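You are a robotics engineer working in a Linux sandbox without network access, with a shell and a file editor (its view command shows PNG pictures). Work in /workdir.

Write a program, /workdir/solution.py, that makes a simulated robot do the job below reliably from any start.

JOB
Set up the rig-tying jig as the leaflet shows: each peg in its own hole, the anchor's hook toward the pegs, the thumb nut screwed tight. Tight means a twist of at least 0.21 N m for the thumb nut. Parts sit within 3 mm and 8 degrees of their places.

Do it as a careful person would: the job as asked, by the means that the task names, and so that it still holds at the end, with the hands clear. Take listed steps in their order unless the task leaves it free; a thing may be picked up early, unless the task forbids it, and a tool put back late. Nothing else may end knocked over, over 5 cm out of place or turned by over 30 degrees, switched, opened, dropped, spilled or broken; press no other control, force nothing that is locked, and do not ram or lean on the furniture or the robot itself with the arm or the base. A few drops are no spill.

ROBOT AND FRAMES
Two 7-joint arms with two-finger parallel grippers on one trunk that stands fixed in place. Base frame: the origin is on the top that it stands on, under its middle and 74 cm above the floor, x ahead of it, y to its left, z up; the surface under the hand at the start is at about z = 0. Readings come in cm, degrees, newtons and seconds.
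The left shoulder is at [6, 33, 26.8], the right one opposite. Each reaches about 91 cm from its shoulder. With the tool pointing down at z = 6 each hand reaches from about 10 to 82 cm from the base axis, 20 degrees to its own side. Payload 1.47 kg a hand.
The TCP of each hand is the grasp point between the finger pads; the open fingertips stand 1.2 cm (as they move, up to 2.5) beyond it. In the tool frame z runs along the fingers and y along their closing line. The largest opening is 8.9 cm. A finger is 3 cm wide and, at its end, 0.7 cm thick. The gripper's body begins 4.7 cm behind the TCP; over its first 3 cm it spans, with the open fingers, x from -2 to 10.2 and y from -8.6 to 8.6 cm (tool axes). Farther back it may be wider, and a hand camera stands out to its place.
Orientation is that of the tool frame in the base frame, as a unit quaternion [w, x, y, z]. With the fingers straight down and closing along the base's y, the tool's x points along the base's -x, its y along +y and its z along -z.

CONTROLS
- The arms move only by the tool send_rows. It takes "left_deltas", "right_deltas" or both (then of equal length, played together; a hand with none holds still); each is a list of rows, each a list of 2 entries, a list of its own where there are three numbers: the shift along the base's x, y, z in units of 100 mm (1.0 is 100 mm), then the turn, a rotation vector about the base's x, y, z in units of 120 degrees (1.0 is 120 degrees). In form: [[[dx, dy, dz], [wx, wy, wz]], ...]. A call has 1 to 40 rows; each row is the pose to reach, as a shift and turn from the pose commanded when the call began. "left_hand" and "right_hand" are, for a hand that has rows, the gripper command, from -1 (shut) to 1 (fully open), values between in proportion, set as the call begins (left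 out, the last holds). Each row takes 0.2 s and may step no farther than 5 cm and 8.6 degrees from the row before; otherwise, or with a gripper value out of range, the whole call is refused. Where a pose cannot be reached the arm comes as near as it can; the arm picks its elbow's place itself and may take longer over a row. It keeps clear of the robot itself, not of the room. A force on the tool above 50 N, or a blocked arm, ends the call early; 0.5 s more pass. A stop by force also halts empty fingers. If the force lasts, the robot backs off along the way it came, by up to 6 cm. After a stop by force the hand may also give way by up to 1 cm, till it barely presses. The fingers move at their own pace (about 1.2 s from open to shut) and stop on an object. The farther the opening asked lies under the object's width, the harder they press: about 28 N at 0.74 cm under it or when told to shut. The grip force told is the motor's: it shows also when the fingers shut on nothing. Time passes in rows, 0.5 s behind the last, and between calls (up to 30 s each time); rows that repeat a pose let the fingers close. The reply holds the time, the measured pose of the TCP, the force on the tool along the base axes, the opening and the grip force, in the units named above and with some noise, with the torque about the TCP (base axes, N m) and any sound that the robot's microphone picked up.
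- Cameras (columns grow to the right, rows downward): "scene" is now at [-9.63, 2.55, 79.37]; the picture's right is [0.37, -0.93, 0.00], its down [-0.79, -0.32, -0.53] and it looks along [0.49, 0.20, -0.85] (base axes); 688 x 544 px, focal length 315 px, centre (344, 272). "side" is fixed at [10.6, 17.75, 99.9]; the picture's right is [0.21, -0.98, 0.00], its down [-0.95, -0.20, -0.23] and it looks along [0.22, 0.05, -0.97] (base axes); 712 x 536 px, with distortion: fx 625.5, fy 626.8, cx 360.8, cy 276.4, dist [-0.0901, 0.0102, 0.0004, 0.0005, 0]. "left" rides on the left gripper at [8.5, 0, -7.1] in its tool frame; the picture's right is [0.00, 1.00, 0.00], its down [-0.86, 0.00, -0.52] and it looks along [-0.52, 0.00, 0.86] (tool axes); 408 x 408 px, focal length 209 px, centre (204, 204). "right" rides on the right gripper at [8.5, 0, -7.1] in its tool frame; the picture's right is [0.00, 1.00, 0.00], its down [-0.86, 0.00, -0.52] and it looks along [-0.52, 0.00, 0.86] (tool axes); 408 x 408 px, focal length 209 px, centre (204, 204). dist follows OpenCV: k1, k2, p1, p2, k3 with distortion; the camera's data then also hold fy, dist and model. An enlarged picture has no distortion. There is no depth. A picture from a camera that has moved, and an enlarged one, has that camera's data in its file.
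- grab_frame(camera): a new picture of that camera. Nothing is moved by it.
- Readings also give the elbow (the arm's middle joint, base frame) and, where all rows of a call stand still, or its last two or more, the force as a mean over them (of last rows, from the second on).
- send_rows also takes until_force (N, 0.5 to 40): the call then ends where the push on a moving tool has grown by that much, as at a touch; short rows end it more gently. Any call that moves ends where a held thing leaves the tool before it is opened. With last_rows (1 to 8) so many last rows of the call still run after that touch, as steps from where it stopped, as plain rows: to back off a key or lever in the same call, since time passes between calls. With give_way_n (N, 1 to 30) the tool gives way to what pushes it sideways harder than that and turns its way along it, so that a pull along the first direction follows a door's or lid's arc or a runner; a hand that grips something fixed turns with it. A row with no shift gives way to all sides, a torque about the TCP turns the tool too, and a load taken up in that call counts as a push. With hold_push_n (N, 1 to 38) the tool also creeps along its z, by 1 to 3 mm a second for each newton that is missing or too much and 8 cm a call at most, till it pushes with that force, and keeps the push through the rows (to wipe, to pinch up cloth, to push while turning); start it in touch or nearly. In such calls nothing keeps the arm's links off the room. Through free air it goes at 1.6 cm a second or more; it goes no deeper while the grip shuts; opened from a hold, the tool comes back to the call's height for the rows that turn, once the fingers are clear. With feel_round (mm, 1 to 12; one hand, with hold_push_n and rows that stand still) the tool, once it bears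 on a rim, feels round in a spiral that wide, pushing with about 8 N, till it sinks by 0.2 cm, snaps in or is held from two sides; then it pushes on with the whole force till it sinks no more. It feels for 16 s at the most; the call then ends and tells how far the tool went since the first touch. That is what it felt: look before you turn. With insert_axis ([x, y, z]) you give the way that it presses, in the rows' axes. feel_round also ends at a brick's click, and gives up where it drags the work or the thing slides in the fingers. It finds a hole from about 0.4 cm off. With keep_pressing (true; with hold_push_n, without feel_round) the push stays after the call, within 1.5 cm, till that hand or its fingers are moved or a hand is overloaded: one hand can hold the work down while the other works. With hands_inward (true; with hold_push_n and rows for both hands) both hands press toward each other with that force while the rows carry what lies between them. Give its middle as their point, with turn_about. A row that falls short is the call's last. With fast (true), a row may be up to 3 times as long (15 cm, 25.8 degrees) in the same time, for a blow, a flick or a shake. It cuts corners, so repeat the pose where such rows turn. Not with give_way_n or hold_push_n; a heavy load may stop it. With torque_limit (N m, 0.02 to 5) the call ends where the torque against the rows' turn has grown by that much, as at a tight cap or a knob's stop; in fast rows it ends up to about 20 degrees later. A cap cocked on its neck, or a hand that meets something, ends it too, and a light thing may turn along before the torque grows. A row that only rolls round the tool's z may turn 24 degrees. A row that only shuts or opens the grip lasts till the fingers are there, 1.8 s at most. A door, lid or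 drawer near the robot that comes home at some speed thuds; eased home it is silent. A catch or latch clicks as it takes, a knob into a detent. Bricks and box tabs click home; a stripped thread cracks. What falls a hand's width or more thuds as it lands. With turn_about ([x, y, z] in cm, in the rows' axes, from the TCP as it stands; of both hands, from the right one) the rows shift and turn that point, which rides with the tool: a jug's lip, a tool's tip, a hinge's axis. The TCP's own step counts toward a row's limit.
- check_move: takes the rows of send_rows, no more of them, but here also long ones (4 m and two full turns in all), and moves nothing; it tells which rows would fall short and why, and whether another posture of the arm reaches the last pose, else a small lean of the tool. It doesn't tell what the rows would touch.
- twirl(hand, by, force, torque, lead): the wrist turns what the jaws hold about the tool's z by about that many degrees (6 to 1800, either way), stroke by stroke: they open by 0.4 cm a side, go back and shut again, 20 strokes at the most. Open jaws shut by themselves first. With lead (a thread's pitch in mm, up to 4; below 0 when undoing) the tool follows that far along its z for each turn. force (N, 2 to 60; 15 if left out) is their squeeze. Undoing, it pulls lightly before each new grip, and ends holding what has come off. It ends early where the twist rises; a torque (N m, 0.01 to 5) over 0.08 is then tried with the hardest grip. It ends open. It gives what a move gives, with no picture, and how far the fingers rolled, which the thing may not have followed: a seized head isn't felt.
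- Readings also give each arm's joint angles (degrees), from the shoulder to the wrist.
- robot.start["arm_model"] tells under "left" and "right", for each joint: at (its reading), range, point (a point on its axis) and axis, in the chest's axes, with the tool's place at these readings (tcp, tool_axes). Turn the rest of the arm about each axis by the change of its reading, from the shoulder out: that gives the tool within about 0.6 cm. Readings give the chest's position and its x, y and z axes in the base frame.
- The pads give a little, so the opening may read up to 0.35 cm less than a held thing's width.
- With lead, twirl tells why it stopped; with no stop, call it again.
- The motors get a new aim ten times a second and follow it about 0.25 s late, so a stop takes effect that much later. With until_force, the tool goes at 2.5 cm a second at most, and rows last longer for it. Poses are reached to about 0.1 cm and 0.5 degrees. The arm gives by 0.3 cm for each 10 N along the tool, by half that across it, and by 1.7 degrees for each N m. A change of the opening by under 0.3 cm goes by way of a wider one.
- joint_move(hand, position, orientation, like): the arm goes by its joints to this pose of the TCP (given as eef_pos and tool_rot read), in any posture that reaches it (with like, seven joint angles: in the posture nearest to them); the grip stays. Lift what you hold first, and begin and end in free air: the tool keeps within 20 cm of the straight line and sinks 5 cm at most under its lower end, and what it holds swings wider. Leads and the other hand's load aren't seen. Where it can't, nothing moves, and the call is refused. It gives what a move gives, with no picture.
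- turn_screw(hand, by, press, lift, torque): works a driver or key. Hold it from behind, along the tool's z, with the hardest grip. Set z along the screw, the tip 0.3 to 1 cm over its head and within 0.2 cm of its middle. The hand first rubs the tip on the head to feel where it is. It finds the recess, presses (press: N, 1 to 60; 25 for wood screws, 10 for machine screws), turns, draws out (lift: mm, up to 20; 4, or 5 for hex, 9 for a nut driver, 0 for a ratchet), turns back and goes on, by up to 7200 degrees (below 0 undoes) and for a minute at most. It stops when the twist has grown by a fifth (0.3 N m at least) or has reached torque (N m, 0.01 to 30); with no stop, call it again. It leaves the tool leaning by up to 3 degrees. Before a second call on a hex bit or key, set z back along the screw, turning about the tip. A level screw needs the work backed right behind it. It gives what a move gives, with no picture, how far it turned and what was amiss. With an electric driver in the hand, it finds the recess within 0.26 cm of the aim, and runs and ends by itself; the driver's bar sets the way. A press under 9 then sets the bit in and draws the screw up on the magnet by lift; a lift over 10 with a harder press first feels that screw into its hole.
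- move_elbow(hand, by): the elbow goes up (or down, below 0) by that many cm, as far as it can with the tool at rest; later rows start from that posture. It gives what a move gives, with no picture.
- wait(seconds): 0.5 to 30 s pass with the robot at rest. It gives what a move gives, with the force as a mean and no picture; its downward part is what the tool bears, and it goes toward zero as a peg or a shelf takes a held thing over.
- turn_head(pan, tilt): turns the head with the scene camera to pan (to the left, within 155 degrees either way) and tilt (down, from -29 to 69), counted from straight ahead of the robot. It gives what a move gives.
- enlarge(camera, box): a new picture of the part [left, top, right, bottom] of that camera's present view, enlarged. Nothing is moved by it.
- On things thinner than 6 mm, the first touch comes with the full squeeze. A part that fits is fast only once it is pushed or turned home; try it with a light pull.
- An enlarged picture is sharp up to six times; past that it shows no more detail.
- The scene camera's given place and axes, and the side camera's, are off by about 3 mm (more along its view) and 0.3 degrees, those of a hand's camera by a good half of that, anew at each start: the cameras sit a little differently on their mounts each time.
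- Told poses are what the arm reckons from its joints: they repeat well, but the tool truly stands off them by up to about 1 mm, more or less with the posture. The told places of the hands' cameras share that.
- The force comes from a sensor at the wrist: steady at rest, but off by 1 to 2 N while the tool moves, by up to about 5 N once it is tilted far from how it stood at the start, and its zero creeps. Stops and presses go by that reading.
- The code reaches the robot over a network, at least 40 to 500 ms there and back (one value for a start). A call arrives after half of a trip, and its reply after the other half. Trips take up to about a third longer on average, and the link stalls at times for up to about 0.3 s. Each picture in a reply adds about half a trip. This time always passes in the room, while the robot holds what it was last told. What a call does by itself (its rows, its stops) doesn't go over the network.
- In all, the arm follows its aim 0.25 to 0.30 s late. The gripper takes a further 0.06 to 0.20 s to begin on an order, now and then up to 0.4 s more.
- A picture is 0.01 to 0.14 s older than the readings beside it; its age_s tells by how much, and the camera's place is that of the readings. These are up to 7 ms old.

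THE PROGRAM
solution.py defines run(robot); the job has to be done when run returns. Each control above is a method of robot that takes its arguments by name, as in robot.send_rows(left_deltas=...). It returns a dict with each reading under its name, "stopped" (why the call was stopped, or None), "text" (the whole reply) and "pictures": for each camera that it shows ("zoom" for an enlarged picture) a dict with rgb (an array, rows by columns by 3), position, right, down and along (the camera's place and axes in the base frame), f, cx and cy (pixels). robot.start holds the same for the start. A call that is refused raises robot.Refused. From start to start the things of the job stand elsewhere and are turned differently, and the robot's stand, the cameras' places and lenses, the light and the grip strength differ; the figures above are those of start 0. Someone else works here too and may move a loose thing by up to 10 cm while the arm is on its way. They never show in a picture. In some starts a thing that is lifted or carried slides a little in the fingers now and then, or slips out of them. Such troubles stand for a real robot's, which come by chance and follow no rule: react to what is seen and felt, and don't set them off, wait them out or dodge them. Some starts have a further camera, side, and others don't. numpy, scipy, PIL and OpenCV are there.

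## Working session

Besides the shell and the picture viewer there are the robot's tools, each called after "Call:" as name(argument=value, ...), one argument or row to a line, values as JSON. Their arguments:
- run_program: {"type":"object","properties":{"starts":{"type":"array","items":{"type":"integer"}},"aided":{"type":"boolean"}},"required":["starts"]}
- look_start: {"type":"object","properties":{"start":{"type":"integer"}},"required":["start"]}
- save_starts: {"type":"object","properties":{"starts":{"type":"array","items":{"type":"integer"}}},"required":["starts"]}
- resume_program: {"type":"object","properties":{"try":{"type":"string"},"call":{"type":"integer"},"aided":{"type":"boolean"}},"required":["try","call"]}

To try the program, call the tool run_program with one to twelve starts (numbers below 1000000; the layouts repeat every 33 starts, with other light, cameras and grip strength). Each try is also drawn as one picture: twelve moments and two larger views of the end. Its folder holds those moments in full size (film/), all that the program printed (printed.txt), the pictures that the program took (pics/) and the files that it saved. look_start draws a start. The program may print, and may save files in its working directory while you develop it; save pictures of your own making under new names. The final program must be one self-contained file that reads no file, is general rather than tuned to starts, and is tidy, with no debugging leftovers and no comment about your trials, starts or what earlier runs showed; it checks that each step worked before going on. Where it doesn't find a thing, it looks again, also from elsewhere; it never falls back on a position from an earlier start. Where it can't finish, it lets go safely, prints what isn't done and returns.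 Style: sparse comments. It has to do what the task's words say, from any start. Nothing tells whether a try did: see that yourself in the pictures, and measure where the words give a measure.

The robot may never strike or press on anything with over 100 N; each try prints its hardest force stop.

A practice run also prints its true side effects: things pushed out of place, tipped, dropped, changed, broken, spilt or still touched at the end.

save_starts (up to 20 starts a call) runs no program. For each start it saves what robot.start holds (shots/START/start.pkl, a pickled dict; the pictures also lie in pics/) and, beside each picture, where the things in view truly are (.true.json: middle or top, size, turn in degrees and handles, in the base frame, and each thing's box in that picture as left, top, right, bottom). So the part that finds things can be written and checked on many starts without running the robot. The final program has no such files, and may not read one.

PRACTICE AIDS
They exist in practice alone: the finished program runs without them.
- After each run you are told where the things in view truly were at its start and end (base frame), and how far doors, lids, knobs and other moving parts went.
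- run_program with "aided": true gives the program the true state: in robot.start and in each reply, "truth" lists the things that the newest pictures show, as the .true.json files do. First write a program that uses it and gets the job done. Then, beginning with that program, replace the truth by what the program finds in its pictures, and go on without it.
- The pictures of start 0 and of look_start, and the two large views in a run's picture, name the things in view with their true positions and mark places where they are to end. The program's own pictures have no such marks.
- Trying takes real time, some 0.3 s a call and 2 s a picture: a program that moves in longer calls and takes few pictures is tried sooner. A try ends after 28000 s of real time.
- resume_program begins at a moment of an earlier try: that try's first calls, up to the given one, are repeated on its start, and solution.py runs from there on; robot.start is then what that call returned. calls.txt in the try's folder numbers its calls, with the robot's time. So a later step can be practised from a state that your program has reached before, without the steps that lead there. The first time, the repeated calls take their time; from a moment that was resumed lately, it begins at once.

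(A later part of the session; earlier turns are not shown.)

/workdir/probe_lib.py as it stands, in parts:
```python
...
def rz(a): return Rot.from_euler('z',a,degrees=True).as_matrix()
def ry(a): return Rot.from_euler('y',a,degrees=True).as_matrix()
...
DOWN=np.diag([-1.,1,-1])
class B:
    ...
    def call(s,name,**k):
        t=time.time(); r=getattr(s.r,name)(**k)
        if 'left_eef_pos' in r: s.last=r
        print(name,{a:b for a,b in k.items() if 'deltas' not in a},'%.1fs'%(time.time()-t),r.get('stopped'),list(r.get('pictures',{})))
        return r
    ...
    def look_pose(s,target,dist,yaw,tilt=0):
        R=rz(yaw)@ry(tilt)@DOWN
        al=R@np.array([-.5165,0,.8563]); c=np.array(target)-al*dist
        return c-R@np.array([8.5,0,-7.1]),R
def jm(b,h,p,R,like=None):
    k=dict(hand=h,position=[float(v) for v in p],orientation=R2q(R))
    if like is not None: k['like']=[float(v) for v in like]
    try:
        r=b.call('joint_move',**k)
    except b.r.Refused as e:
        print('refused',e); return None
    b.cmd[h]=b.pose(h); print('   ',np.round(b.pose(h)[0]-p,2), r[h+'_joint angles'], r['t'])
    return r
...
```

View /workdir/v/a.png

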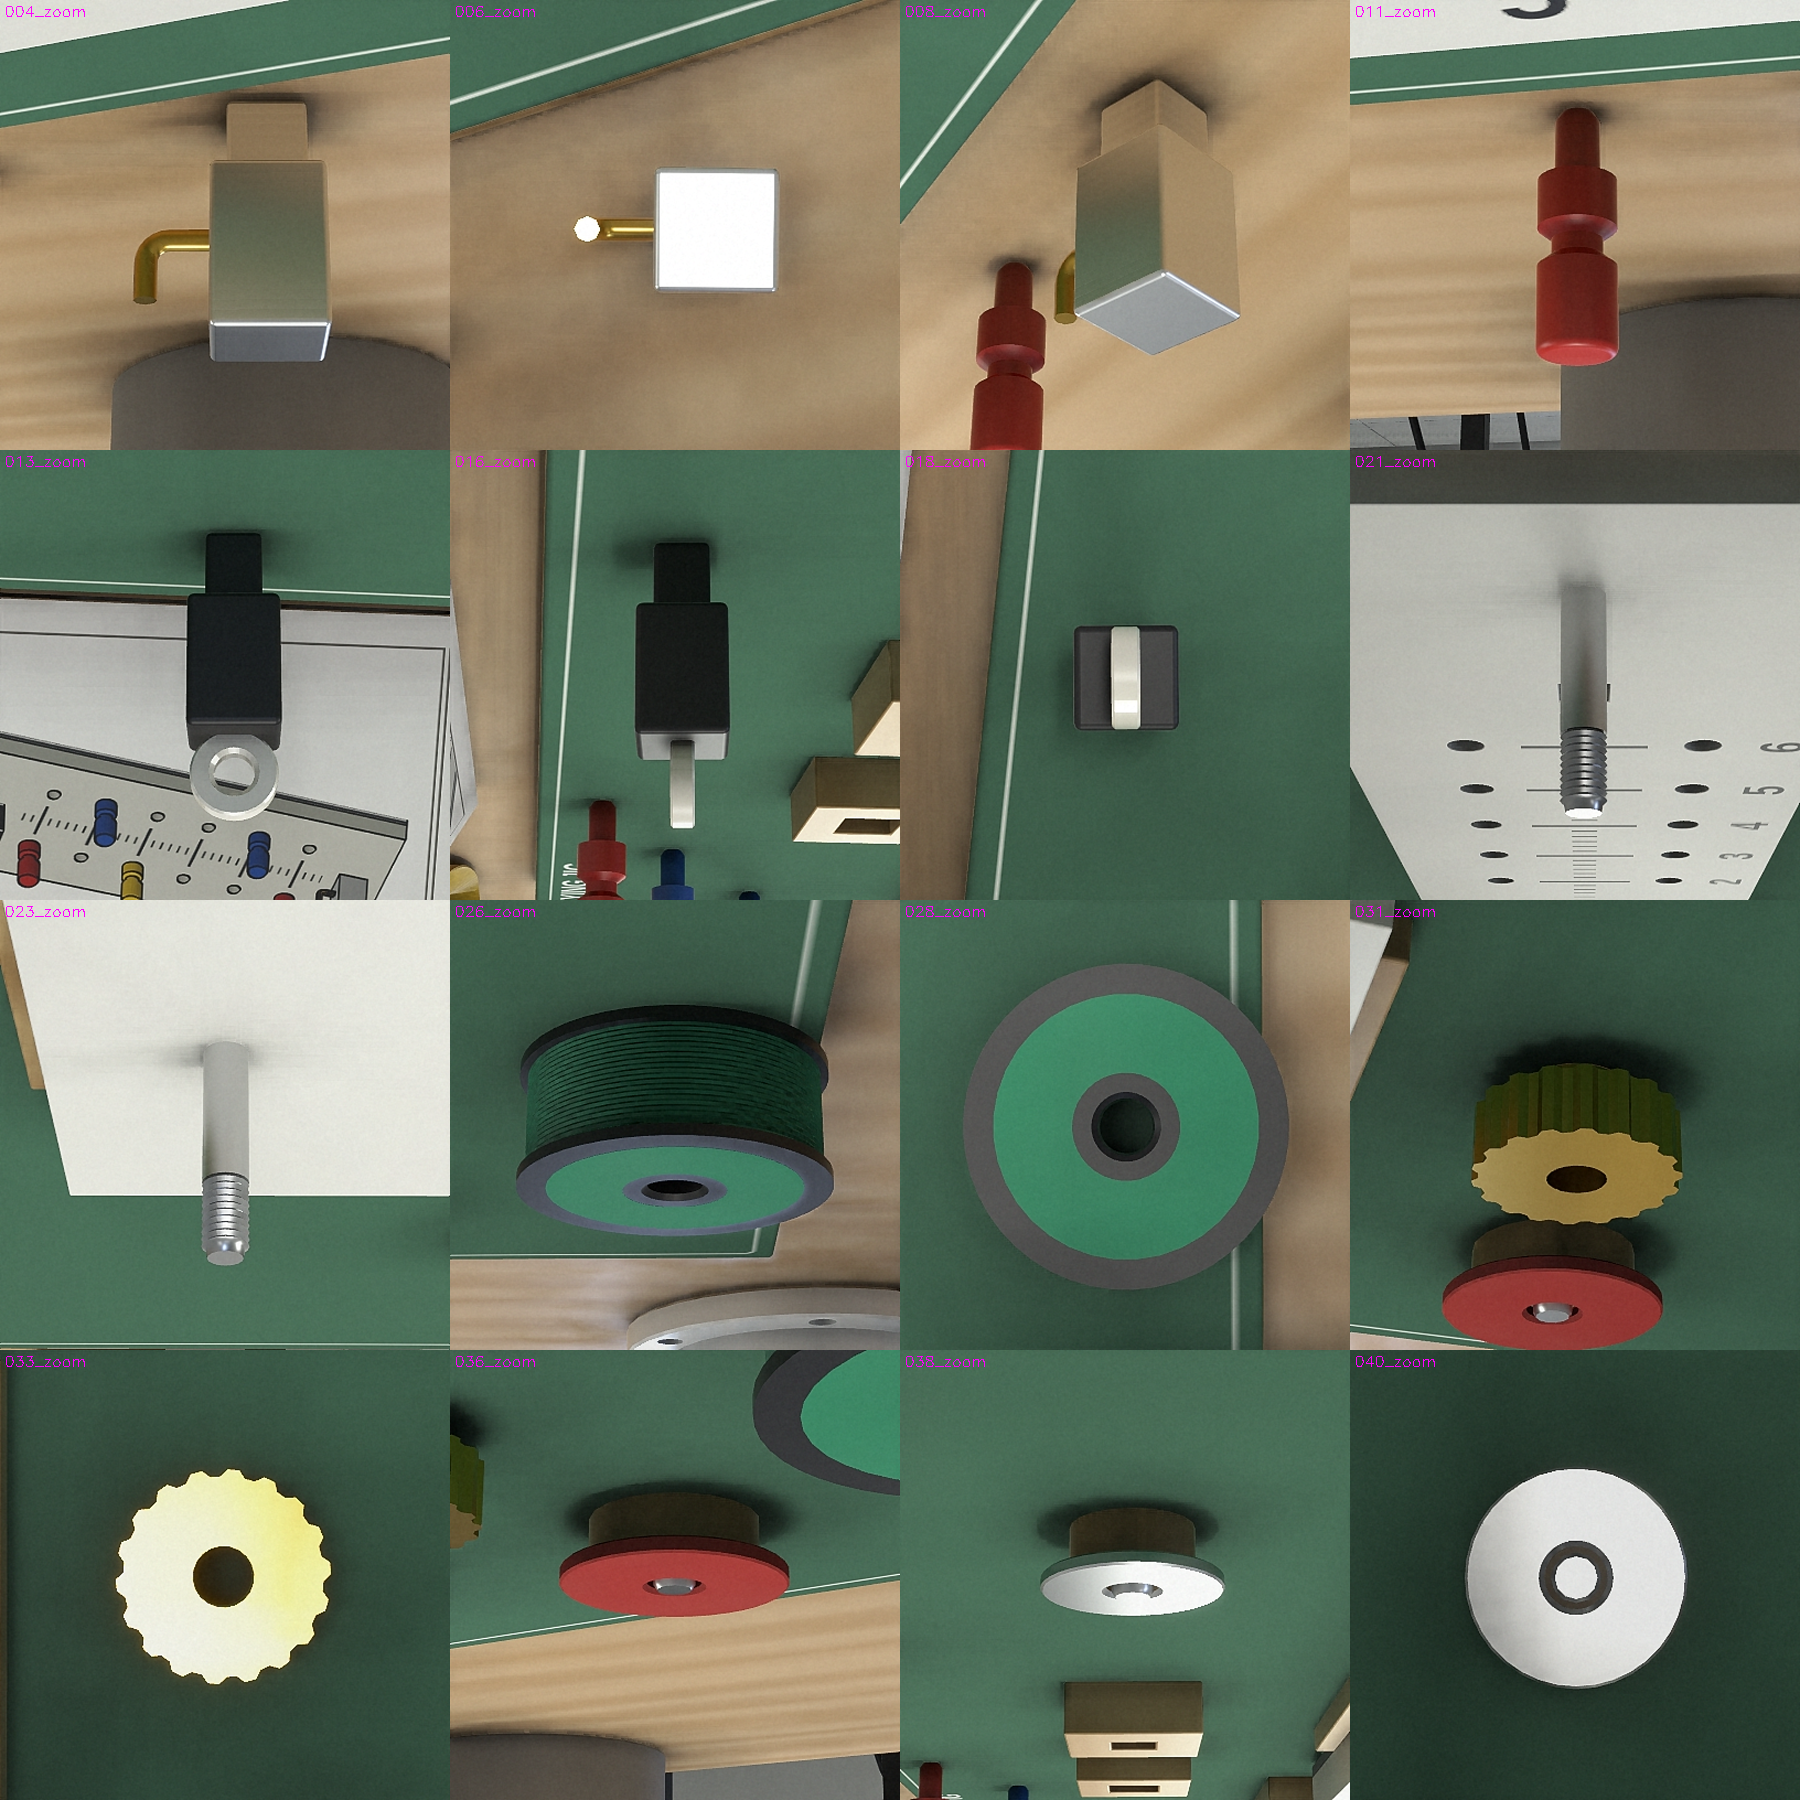

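View /workdir/v/b.png

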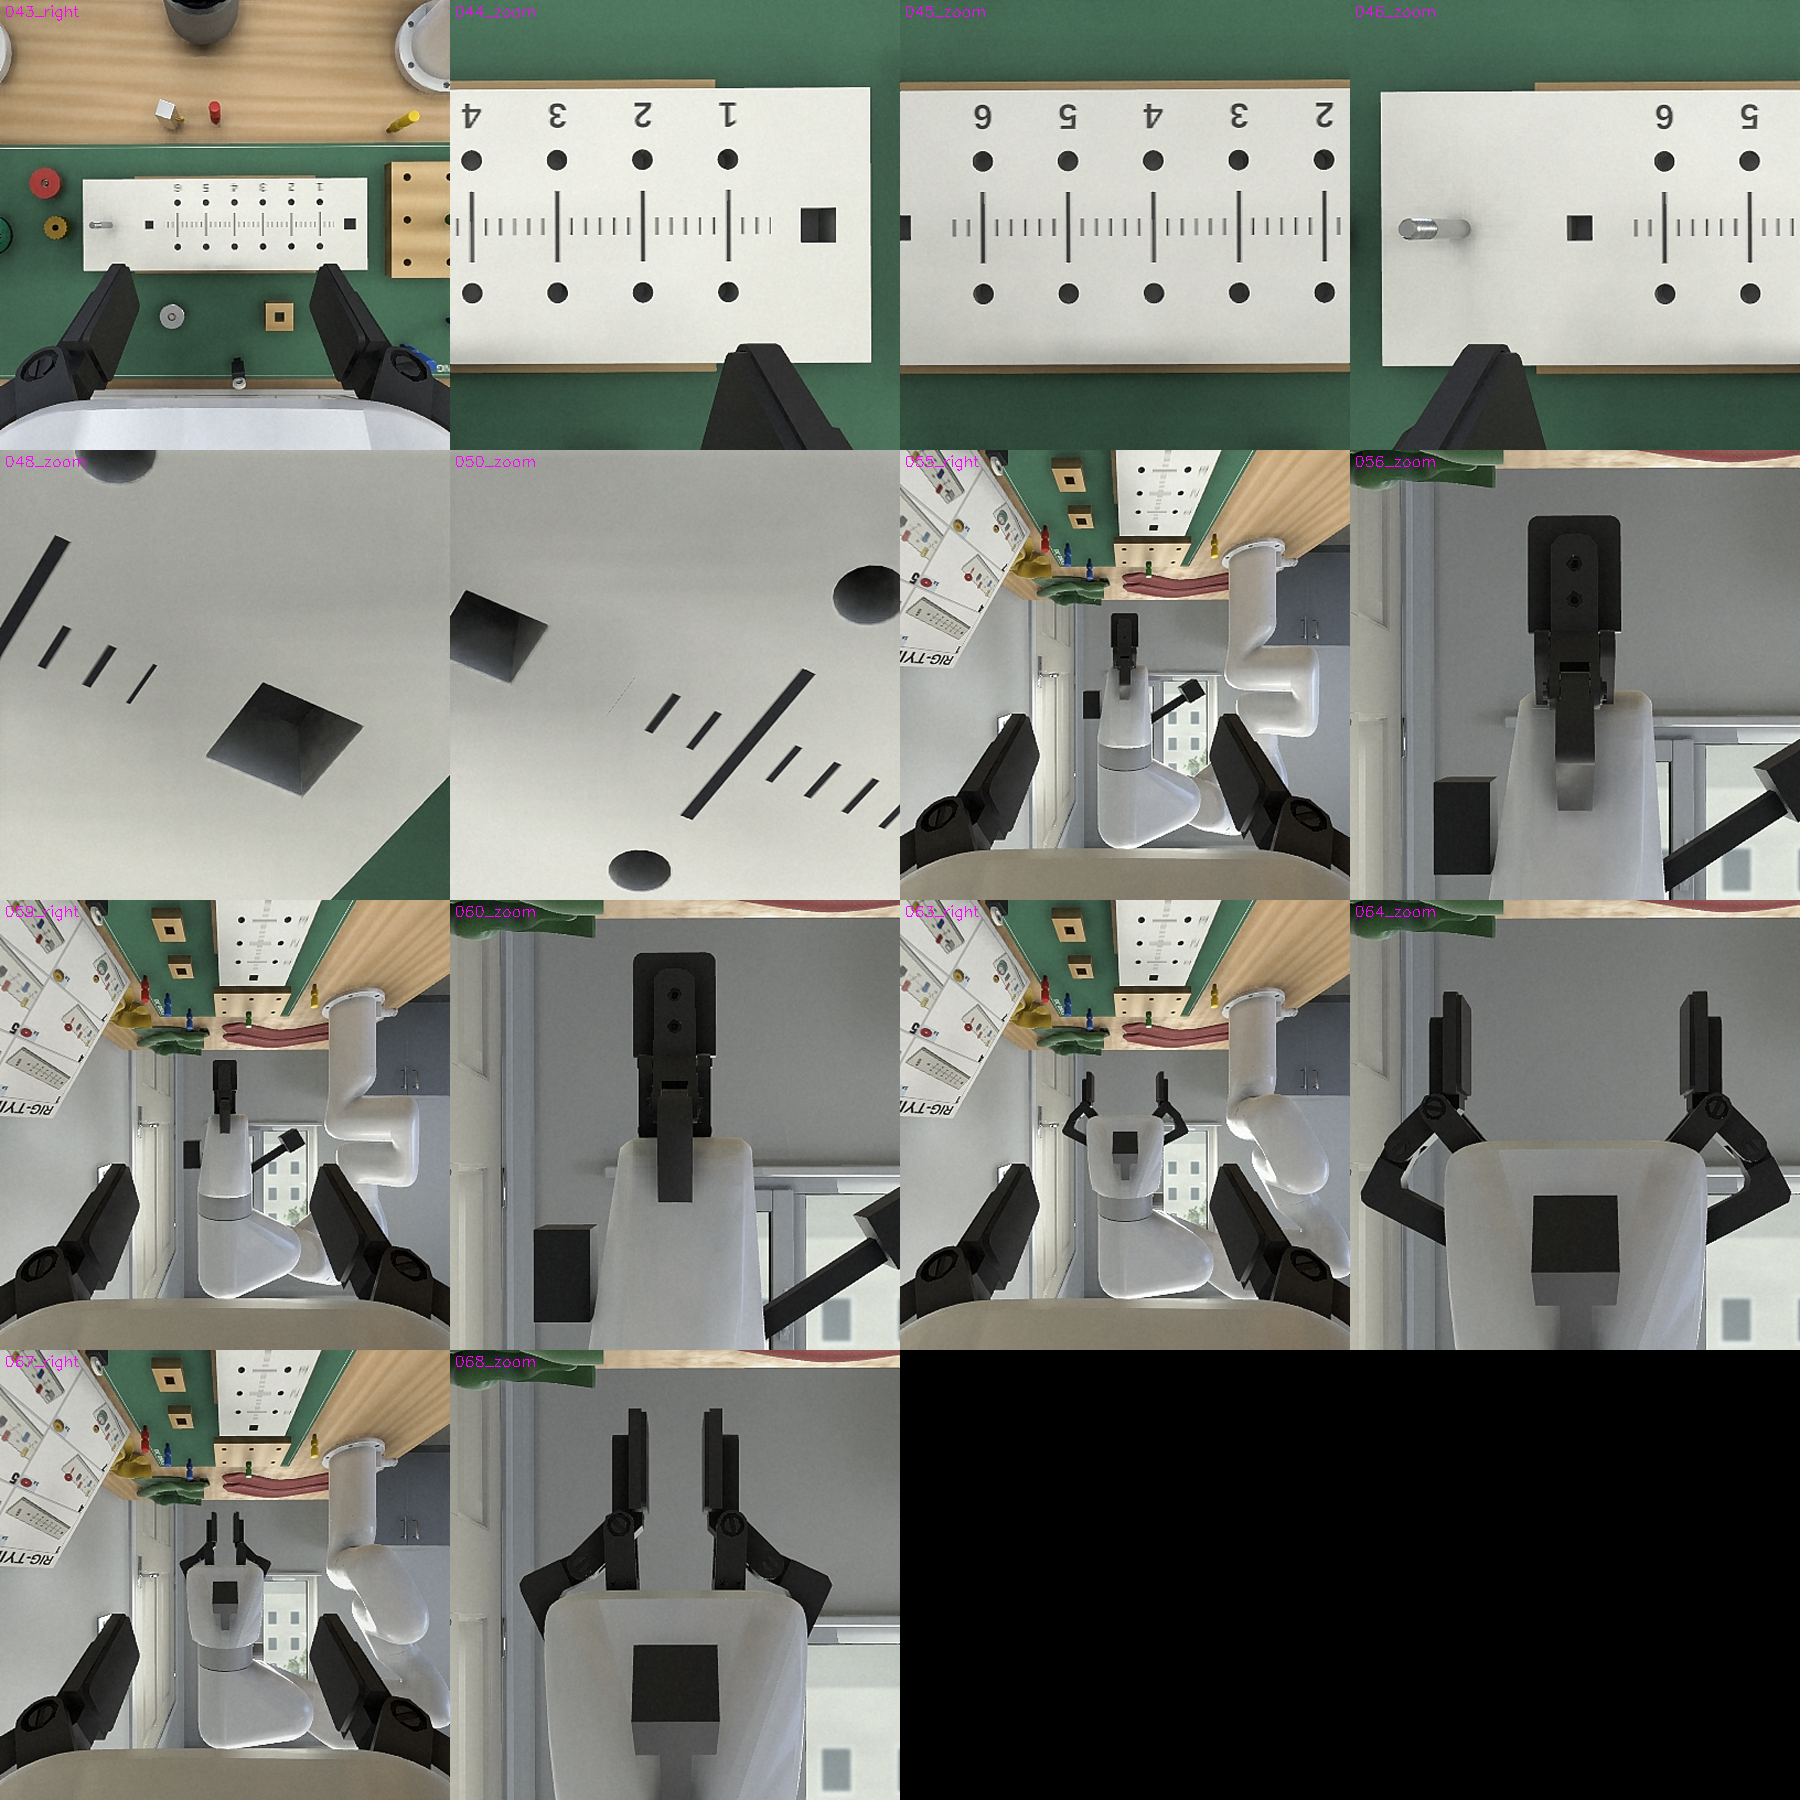

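```bash
cd /workdir; cat > meas.py <<'E'
import json, cv2, numpy as np
np.set_printoptions(precision=3,suppress=True,linewidth=150)
def load(path):
    c=json.load(open(path+'.json')); c['rgb']=cv2.imread(path+'.png')[:,:,::-1].copy(); return c
def ray(c,u,v):
    return np.array(c['along'])+np.array(c['right'])*(u-c['cx'])/c['f']+np.array(c['down'])*(v-c['cy'])/c['f']
def ortho(c,o,ex,ey,xr,yr,ppc=100):
    xs=np.arange(xr[0],xr[1],1/ppc); ys=np.arange(yr[1],yr[0],-1/ppc)
    P=np.array(o)+xs[None,:,None]*np.array(ex)+ys[:,None,None]*np.array(ey)-c['position']
    z=P@c['along']; u=c['cx']+c['f']*(P@c['right'])/z-.5; v=c['cy']+c['f']*(P@c['down'])/z-.5
    im=cv2.remap(c['rgb'][:,:,::-1].copy(),u.astype('f4'),v.astype('f4'),cv2.INTER_CUBIC)
    im=(255*(im/255.)**.7).astype('u1'); ov=im.copy()
    for x in np.arange(np.ceil(xr[0]*2)/2,xr[1],.5):
        i=int(round((x-xr[0])*ppc)); cv2.line(ov,(i,0),(i,im.shape[0]),(255,0,255) if x%1==0 else (255,255,0),1)
        if x%1==0: cv2.putText(im,'%g'%x,(i+2,12),0,.4,(0,0,255),1);cv2.putText(ov,'%g'%x,(i+2,12),0,.4,(0,0,255),1)
    for y in np.arange(np.ceil(yr[0]*2)/2,yr[1],.5):
        i=int(round((yr[1]-y)*ppc)); cv2.line(ov,(0,i),(im.shape[1],i),(255,0,255) if y%1==0 else (255,255,0),1)
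        if y%1==0: cv2.putText(im,'%g'%y,(2,i-2),0,.4,(0,0,255),1);cv2.putText(ov,'%g'%y,(2,i-2),0,.4,(0,0,255),1)
    return cv2.addWeighted(im,.65,ov,.35,0)
def d(a): return np.array([np.cos(np.radians(a)),np.sin(np.radians(a)),0])
Z=np.array([0,0,1.])
E
cat > m1.py <<'E'
from meas import *
D='runs/005_start11/pics/'
print({k:v for k,v in load(D+'004_zoom').items() if k!='rgb'}); print({k:v for k,v in load(D+'046_zoom').items() if k!='rgb'})
A=np.array([16.3,-3.7,0])
ims=[ortho(load(D+'004_zoom'),A-d(162),d(72),Z,(-2,2),(-.5,5.5),120),ortho(load(D+'004_zoom'),A,d(72),Z,(-2,2),(-.5,5.5),120),
ortho(load(D+'011_zoom'),[15.9,1.8,0],d(80),Z,(-1.5,1.5),(-.5,5.5),120),
ortho(load(D+'013_zoom'),np.array([48.7,4.6,1.2])-.8*d(6),d(96),Z,(-1.5,1.5),(-.5,5.5),120),
ortho(load(D+'016_zoom'),np.array([48.7,4.6,1.2])-.8*d(96),d(6),Z,(-1.5,1.5),(-.5,5.5),120)]
r1=np.hstack(ims)
ims=[ortho(load(D+'021_zoom'),[30.2,-11.5,2],d(0),Z,(-1.5,1.5),(-.5,5.5),120),ortho(load(D+'023_zoom'),[30.2,-11.5,2],d(90),Z,(-1.5,3),(-.5,5.5),120),
ortho(load(D+'028_zoom'),[31.5,-28.5,3.4],d(0),d(90),(-3,3),(-3,3),120),ortho(load(D+'033_zoom'),[30.5,-18.9,2.7],d(0),d(90),(-1.75,1.75),(-3,3),120)]
cv2.imwrite('v/a.png',np.vstack([r1,np.hstack(ims)[:,:r1.shape[1]]]))
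T=np.array([35,12,22.])
a=ortho(load(D+'060_zoom'),T+[0,-1.5,0],[-1,0,0],-Z,(-8,10),(-13,4),50)
b=ortho(load(D+'064_zoom'),T,[-1,0,0],-Z,(-9,9),(-13,4),50)
c=ortho(load(D+'068_zoom'),T,[-1,0,0],-Z,(-9,9),(-13,4),50)
e=ortho(load(D+'059_right'),T,[-1,0,0],-Z,(-14,22),(-31,3),25)
cv2.imwrite('v/b.png',np.vstack([np.hstack([a,b]),np.hstack([c,e])]))
E
python3 m1.py
```

```text
{'position': [37.1, -10.38, 11.89], 'right': [-0.3103, -0.9506, 0.0039], 'down': [-0.3825, 0.1286, 0.9149], 'along': [-0.8703, 0.2824, -0.4036], 'f': 1254.6, 'cx': 210.0, 'cy': 204.0, 'age_s': 0.043}
{'position': [30.08, 3.14, 32.4], 'right': [0.0036, 1.0, -0.0033], 'down': [1.0, -0.0036, 0.0049], 'along': [0.0048, -0.0033, -1.0], 'f': 627.3, 'cx': 414.0, 'cy': 207.0, 'age_s': 0.016}
```

View /workdir/v/a.png

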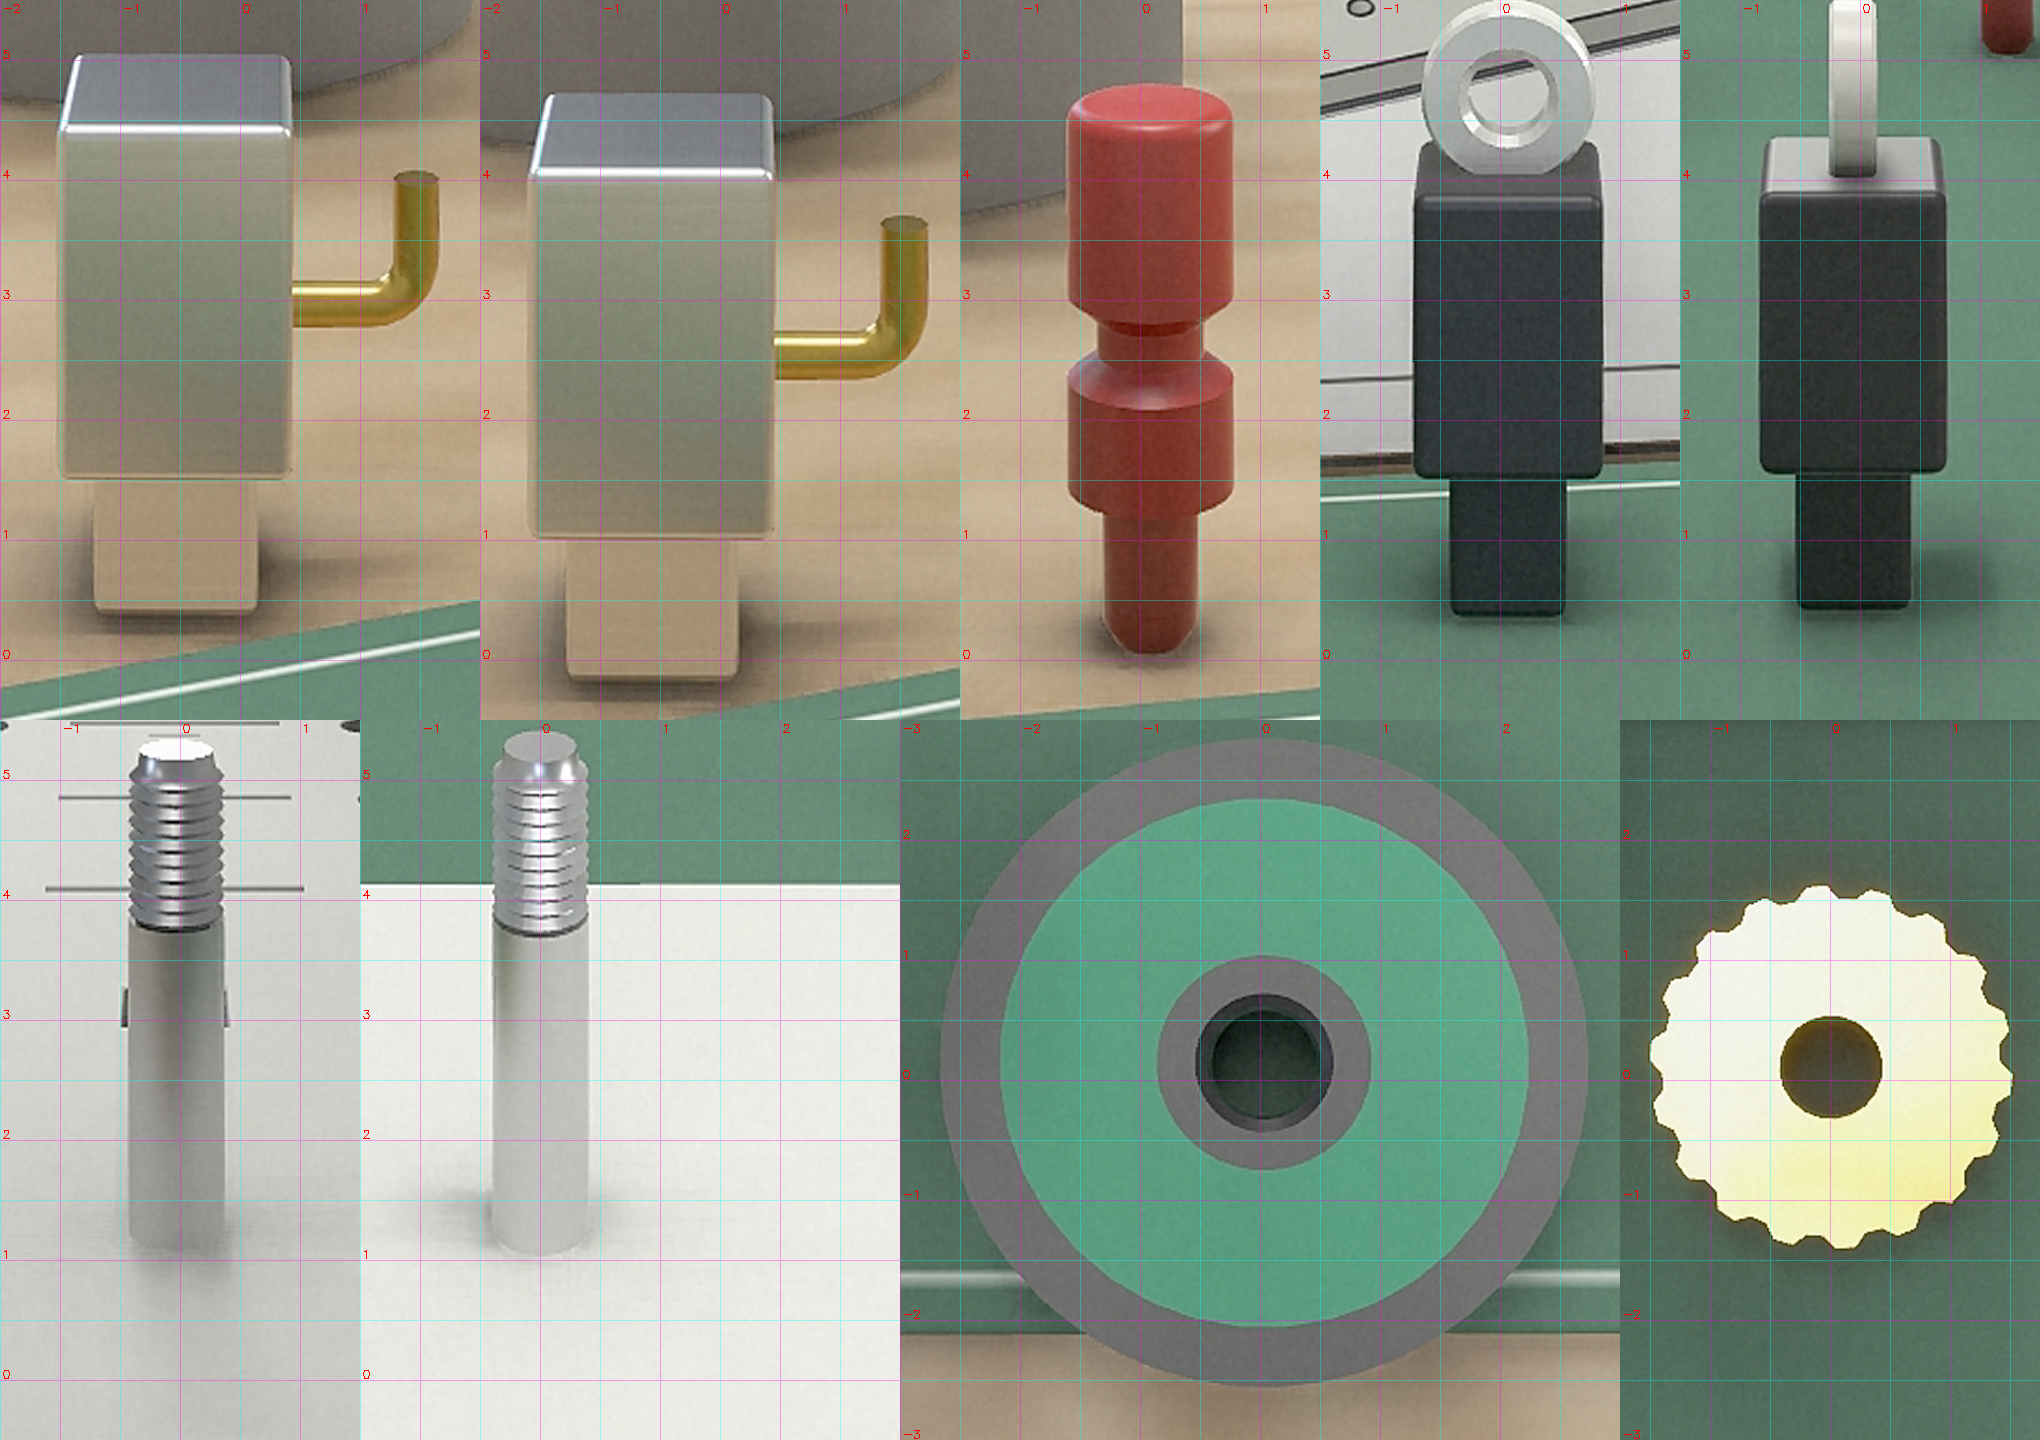

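View /workdir/v/b.png

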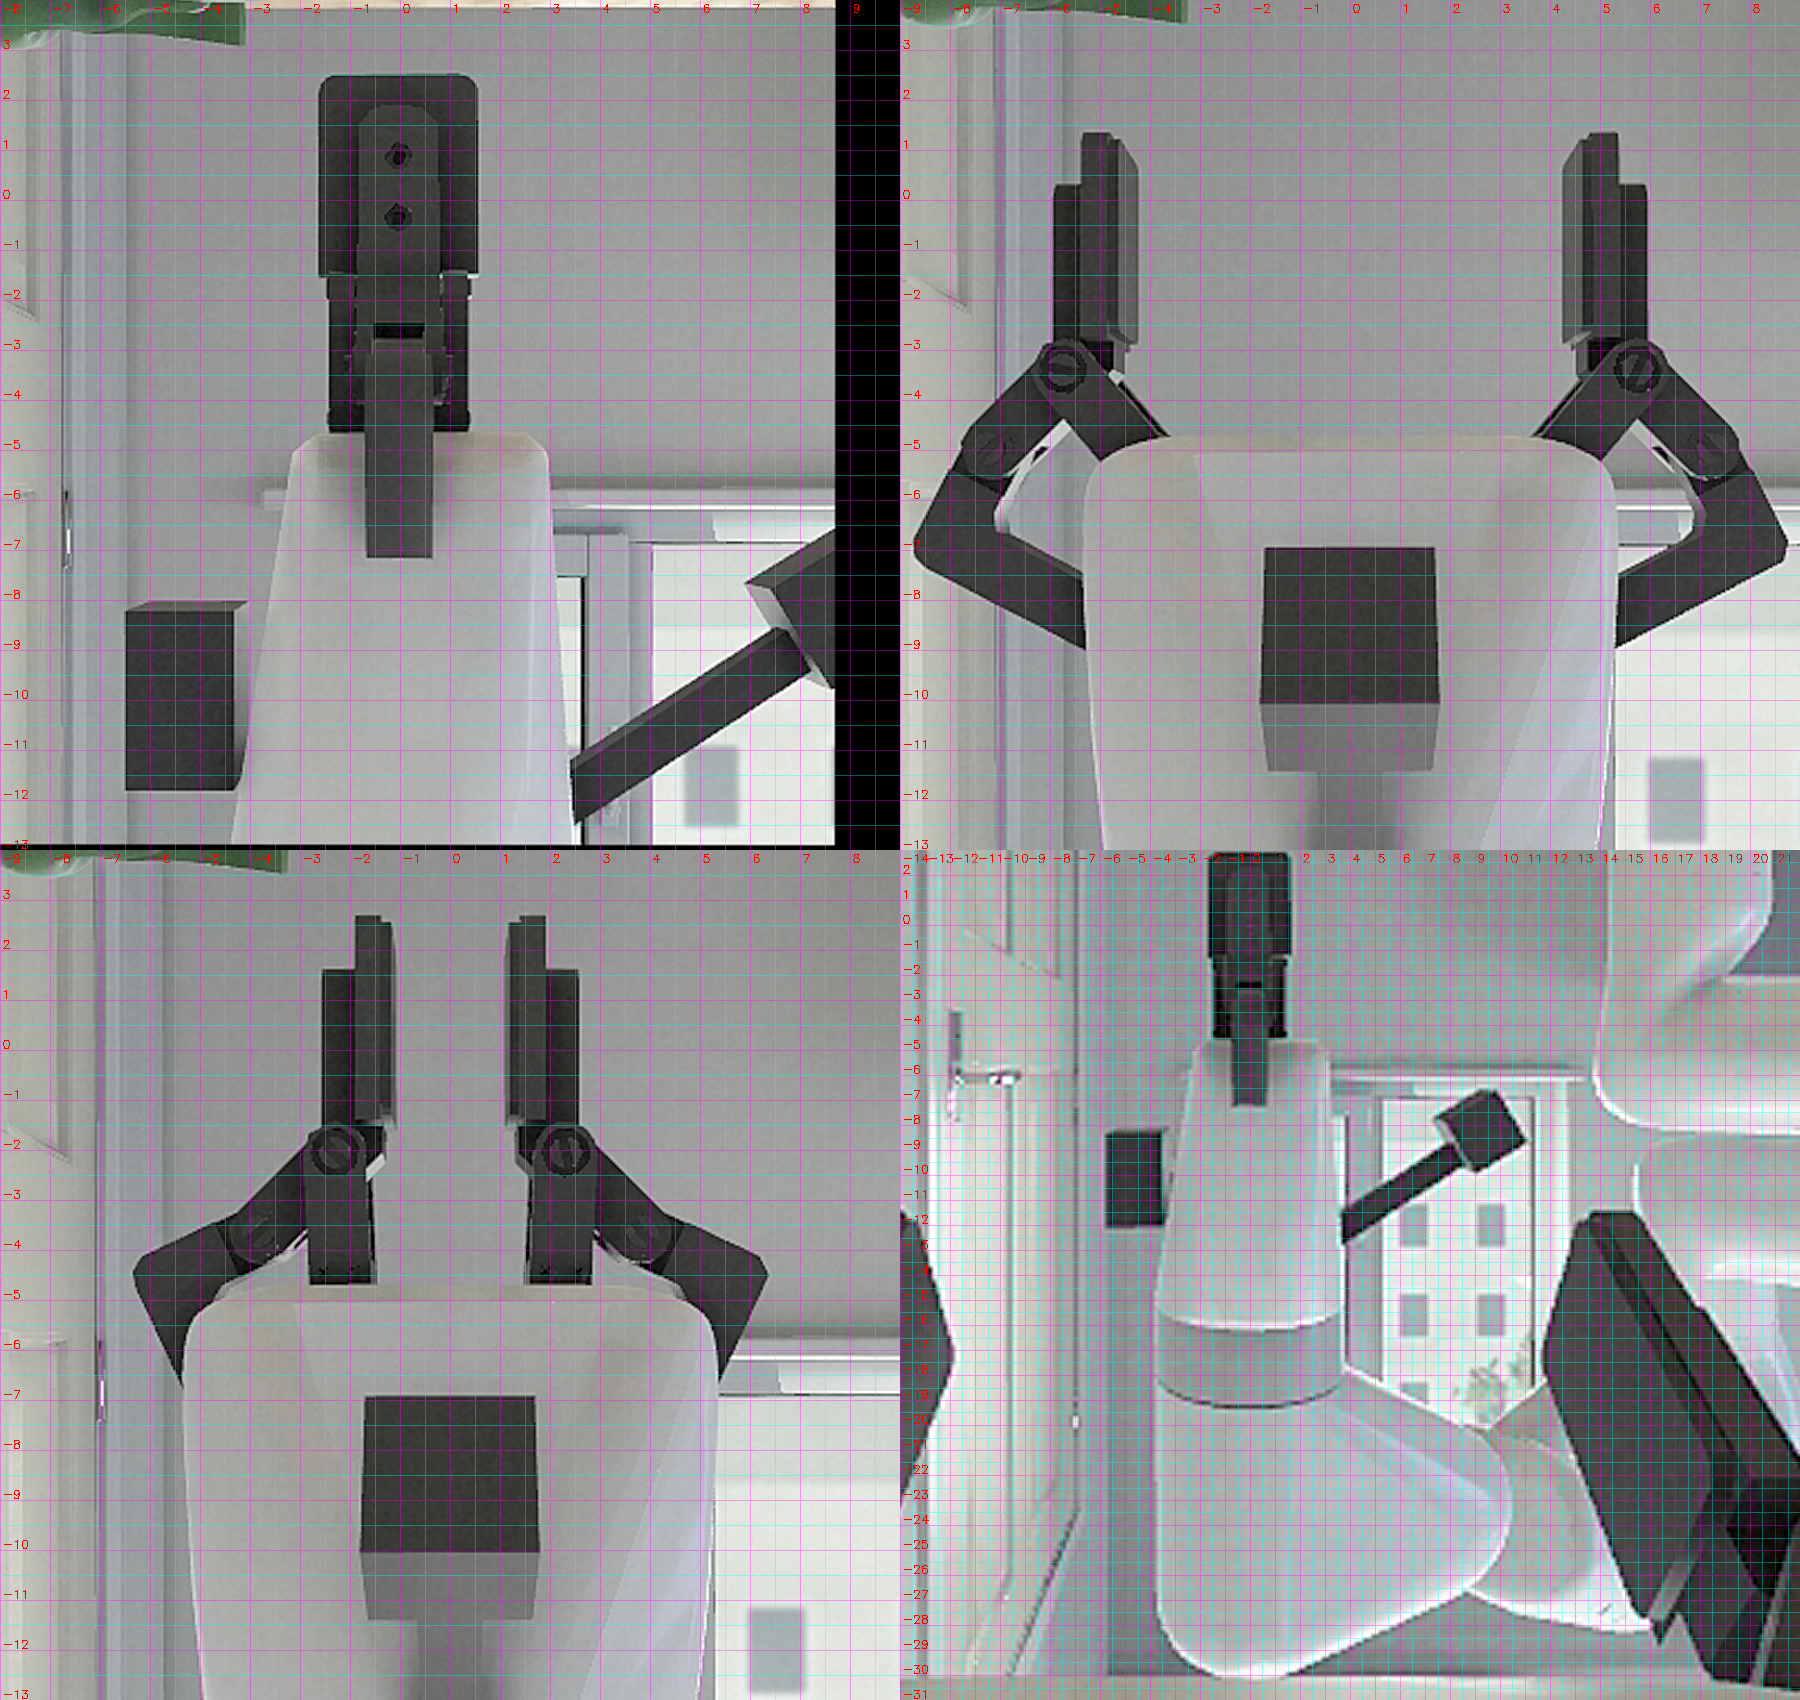

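```bash
cd /workdir; cat probe_lib.py > solution.py; cat >> solution.py <<'E'
def run(robot):
    b=B(robot)
    # left arm in the reference posture, turned to +y
    jm(b,'left',[6,33+47.1,39.17],rz(90)@np.diag([1.,-1,-1]),like=[-90,0,0,90,0,90,0])
    b.call('grab_frame',camera='side')
    b.call('turn_head',pan=75,tilt=45); b.call('grab_frame',camera='scene')
    p,R=b.look_pose([6,55,40],62,150,-59); print(p); jm(b,'right',[38,20,48],rz(140)@ry(-59)@DOWN); b.call('grab_frame',camera='right')
    jm(b,'right',[25,0,30],rz(120)@ry(-59)@DOWN); b.call('grab_frame',camera='right')
    jm(b,'right',[30,0,14],rz(180)@ry(-50)@DOWN); b.call('grab_frame',camera='right')
    jm(b,'right',[6,-75,25],rz(-90)@DOWN)
    jm(b,'left',[6+47.1,33,39.17],np.diag([1.,-1,-1]),like=[0,0,0,90,0,90,0])
    b.call('grab_frame',camera='side'); b.call('turn_head',pan=40,tilt=40); b.call('grab_frame',camera='scene')
    jm(b,'right',[32,-15,45],rz(90)@ry(-59)@DOWN); b.call('grab_frame',camera='right')
    jm(b,'right',[10,-15,14],rz(110)@ry(-50)@DOWN); b.call('grab_frame',camera='right')
    jm(b,'right',[45,0,40],rz(130)@ry(-59)@DOWN); b.call('grab_frame',camera='right')
E
```

```text
(no output)
```

Call:
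run_program(
  starts=[6],
  aided=true,
)

```text
start 6: the program ran to its end; ended at 41 s after 21 calls; force stops 0; side effects: none; picture: runs/006_start6/film.png
truly, at the start (base frame, cm): red peg middle [47.2, 10.3, 3.5], turned 56.0 degrees; blue peg middle [47.8, 29.8, 3.5], turned -47.0 degrees; yellow peg middle [39.2, 10.7, 3.5], turned 16.0 degrees; blue peg middle [20.8, 6.0, 3.5], turned 149.0 degrees; red peg middle [19.7, 1.1, 3.5], turned -57.0 degrees; hook anchor middle [47.2, 23.5, 3.4], turned 65.0 degrees; line guide middle [48.2, -17.1, 3.8], turned -128.0 degrees; felt pad middle [24.7, -20.5, 2.3], turned -90.0 degrees; leader spool middle [41.9, 5.4, 2.3], turned 89.0 degrees; brake disc middle [42.2, -4.0, 2.2], turned -90.0 degrees; thumb nut middle [49.4, -11.0, 2.0], turned -63.0 degrees; jig leaflet middle [62.7, 3.0, 13.3], turned -90.0 degrees; jig base middle [30.2, 3.0, 4.2], turned -90.0 degrees; jig kit board middle [35.2, 3.0, 1.3], turned -90.0 degrees; green peg middle [29.7, 32.0, 3.6], turned -90.0 degrees
truly, at the end (base frame, cm): red peg middle [47.2, 10.3, 3.5], turned 56.0 degrees; blue peg middle [47.8, 29.8, 3.5], turned -47.0 degrees; yellow peg middle [39.2, 10.7, 3.5], turned 16.0 degrees; blue peg middle [20.8, 6.0, 3.5], turned 149.0 degrees; red peg middle [19.7, 1.1, 3.5], turned -57.0 degrees; hook anchor middle [47.2, 23.5, 3.4], turned 65.0 degrees; line guide middle [48.2, -17.1, 3.8], turned -128.0 degrees; felt pad middle [24.7, -20.5, 2.3], turned -90.0 degrees; leader spool middle [41.9, 5.4, 2.3], turned 89.0 degrees; brake disc middle [42.2, -4.0, 2.2], turned -90.0 degrees; thumb nut middle [49.4, -11.0, 2.0], turned -63.0 degrees; jig leaflet middle [62.7, 3.0, 13.3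], turned -90.0 degrees; yellow reel cloth middle [62.4, 33.5, 1.4], its own corners [[54.8, 42.9, 0.1], [53.9, 26.5, 0.1], [68.3, 25.3, 0.1], [69.6, 43.9, 0.1]], 37% lying open; jig base middle [30.2, 3.0, 4.2], turned -90.0 degrees; jig kit board middle [35.2, 3.0, 1.3], turned -90.0 degrees; green peg middle [29.7, 32.0, 3.6], turned -90.0 degrees
': [-90.0, 0.0, 0.0, 90.0, 0.0, 90.0, 0.0]} 4.6s None []
    [-0.05 -0.01 -0.02] [-83.5, 0.0, -6.5, 90.0, -0.1, 90.0, 0.0] 4.0
grab_frame {'camera': 'side'} 2.0s None ['side']
turn_head {'pan': 75, 'tilt': 45} 2.2s None []
grab_frame {'camera': 'scene'} 2.9s None ['scene']
[50.63224653 29.23156045 43.52376367]
joint_move {'hand': 'right', 'position': [38.0, 20.0, 48.0], 'orientation': [-0.16841877660352392, 0.8178668249337075, -0.29767917986967674, -0.46272678573035425]} 6.9s None []
    [-0.04  0.01  0.04] [34.5, 39.7, 7.8, 39.4, 55.5, 104.5, 94.5] 13.1
grab_frame {'camera': 'right'} 2.1s None ['right']
joint_move {'hand': 'right', 'position': [25.0, 0.0, 30.0], 'orientation': [-0.24621178005173364, 0.7537501430124376, -0.4351778479699499, -0.4264513124715759]} 4.2s None []
    [ 0.04 -0.06  0.  ] [35.3, -25.0, -5.2, 144.3, 60.5, 73.9, 64.7] 16.9
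grab_frame {'camera': 'right'} 1.4s None ['right']
joint_move {'hand': 'right', 'position': [30.0, 0.0, 14.0], 'orientation': [-2.5877905075098294e-17, 0.9063077870366499, -5.549534652183772e-17, -0.42261826174069944]} 2.5s None []
    [ 0.    0.01 -0.06] [32.8, 25.6, 5.2, 104.6, 26.2, 92.4, 28.7] 19.5
grab_frame {'camera': 'right'} 2.3s None ['right']
joint_move {'hand': 'right', 'position': [6.0, -75.0, 25.0], 'orientation': [0.0, 0.7071067811865475, 0.7071067811865477, 0.0]} 5.8s None []
    [-0.01 -0.02  0.  ] [7.6, -63.1, -66.0, 119.3, -55.0, 95.5, -135.6] 24.4
joint_move {'hand': 'left', 'position': [53.1, 33.0, 39.17], 'orientation': [0.0, 1.0, 0.0, 0.0], 'like': [0.0, 0.0, 0.0, 90.0, 0.0, 90.0, 0.0]} 4.0s None []
    [ 0.03  0.07 -0.01] [-31.4, 0.1, 31.5, 89.8, -0.2, 90.1, -0.1] 28.0
grab_frame {'camera': 'side'} 2.4s None ['side']
turn_head {'pan': 40, 'tilt': 40} 1.5s None []
grab_frame {'camera': 'scene'} 1.8s None ['scene']
joint_move {'hand': 'right', 'position': [32.0, -15.0, 45.0], 'orientation': [0.3481960385651831, -0.6154344146434398, 0.61543441464344, 0.348196038565183]} 7.5s None []
    [-0.01  0.02 -0.03] [-18.7, -42.6, 5.8, 134.0, 61.8, 101.6, 81.1] 36.2
grab_frame {'camera': 'right'} 1.7s None ['right']
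refused it found no way there; nothing moved
grab_frame {'camera': 'right'} 1.3s None ['right']
joint_move {'hand': 'right', 'position': [45.0, 0.0, 40.0], 'orientation': [-0.20810718901109412, 0.7888101447220338, -0.36782821131423715, -0.44628730704208214]} 3.8s None []
    [ 0.    0.05 -0.01] [9.8, 16.2, 7.8, 84.2, 52.4, 103.4, 69.4] 39.9
grab_frame {'camera': 'right'} 1.6s None ['right']
```

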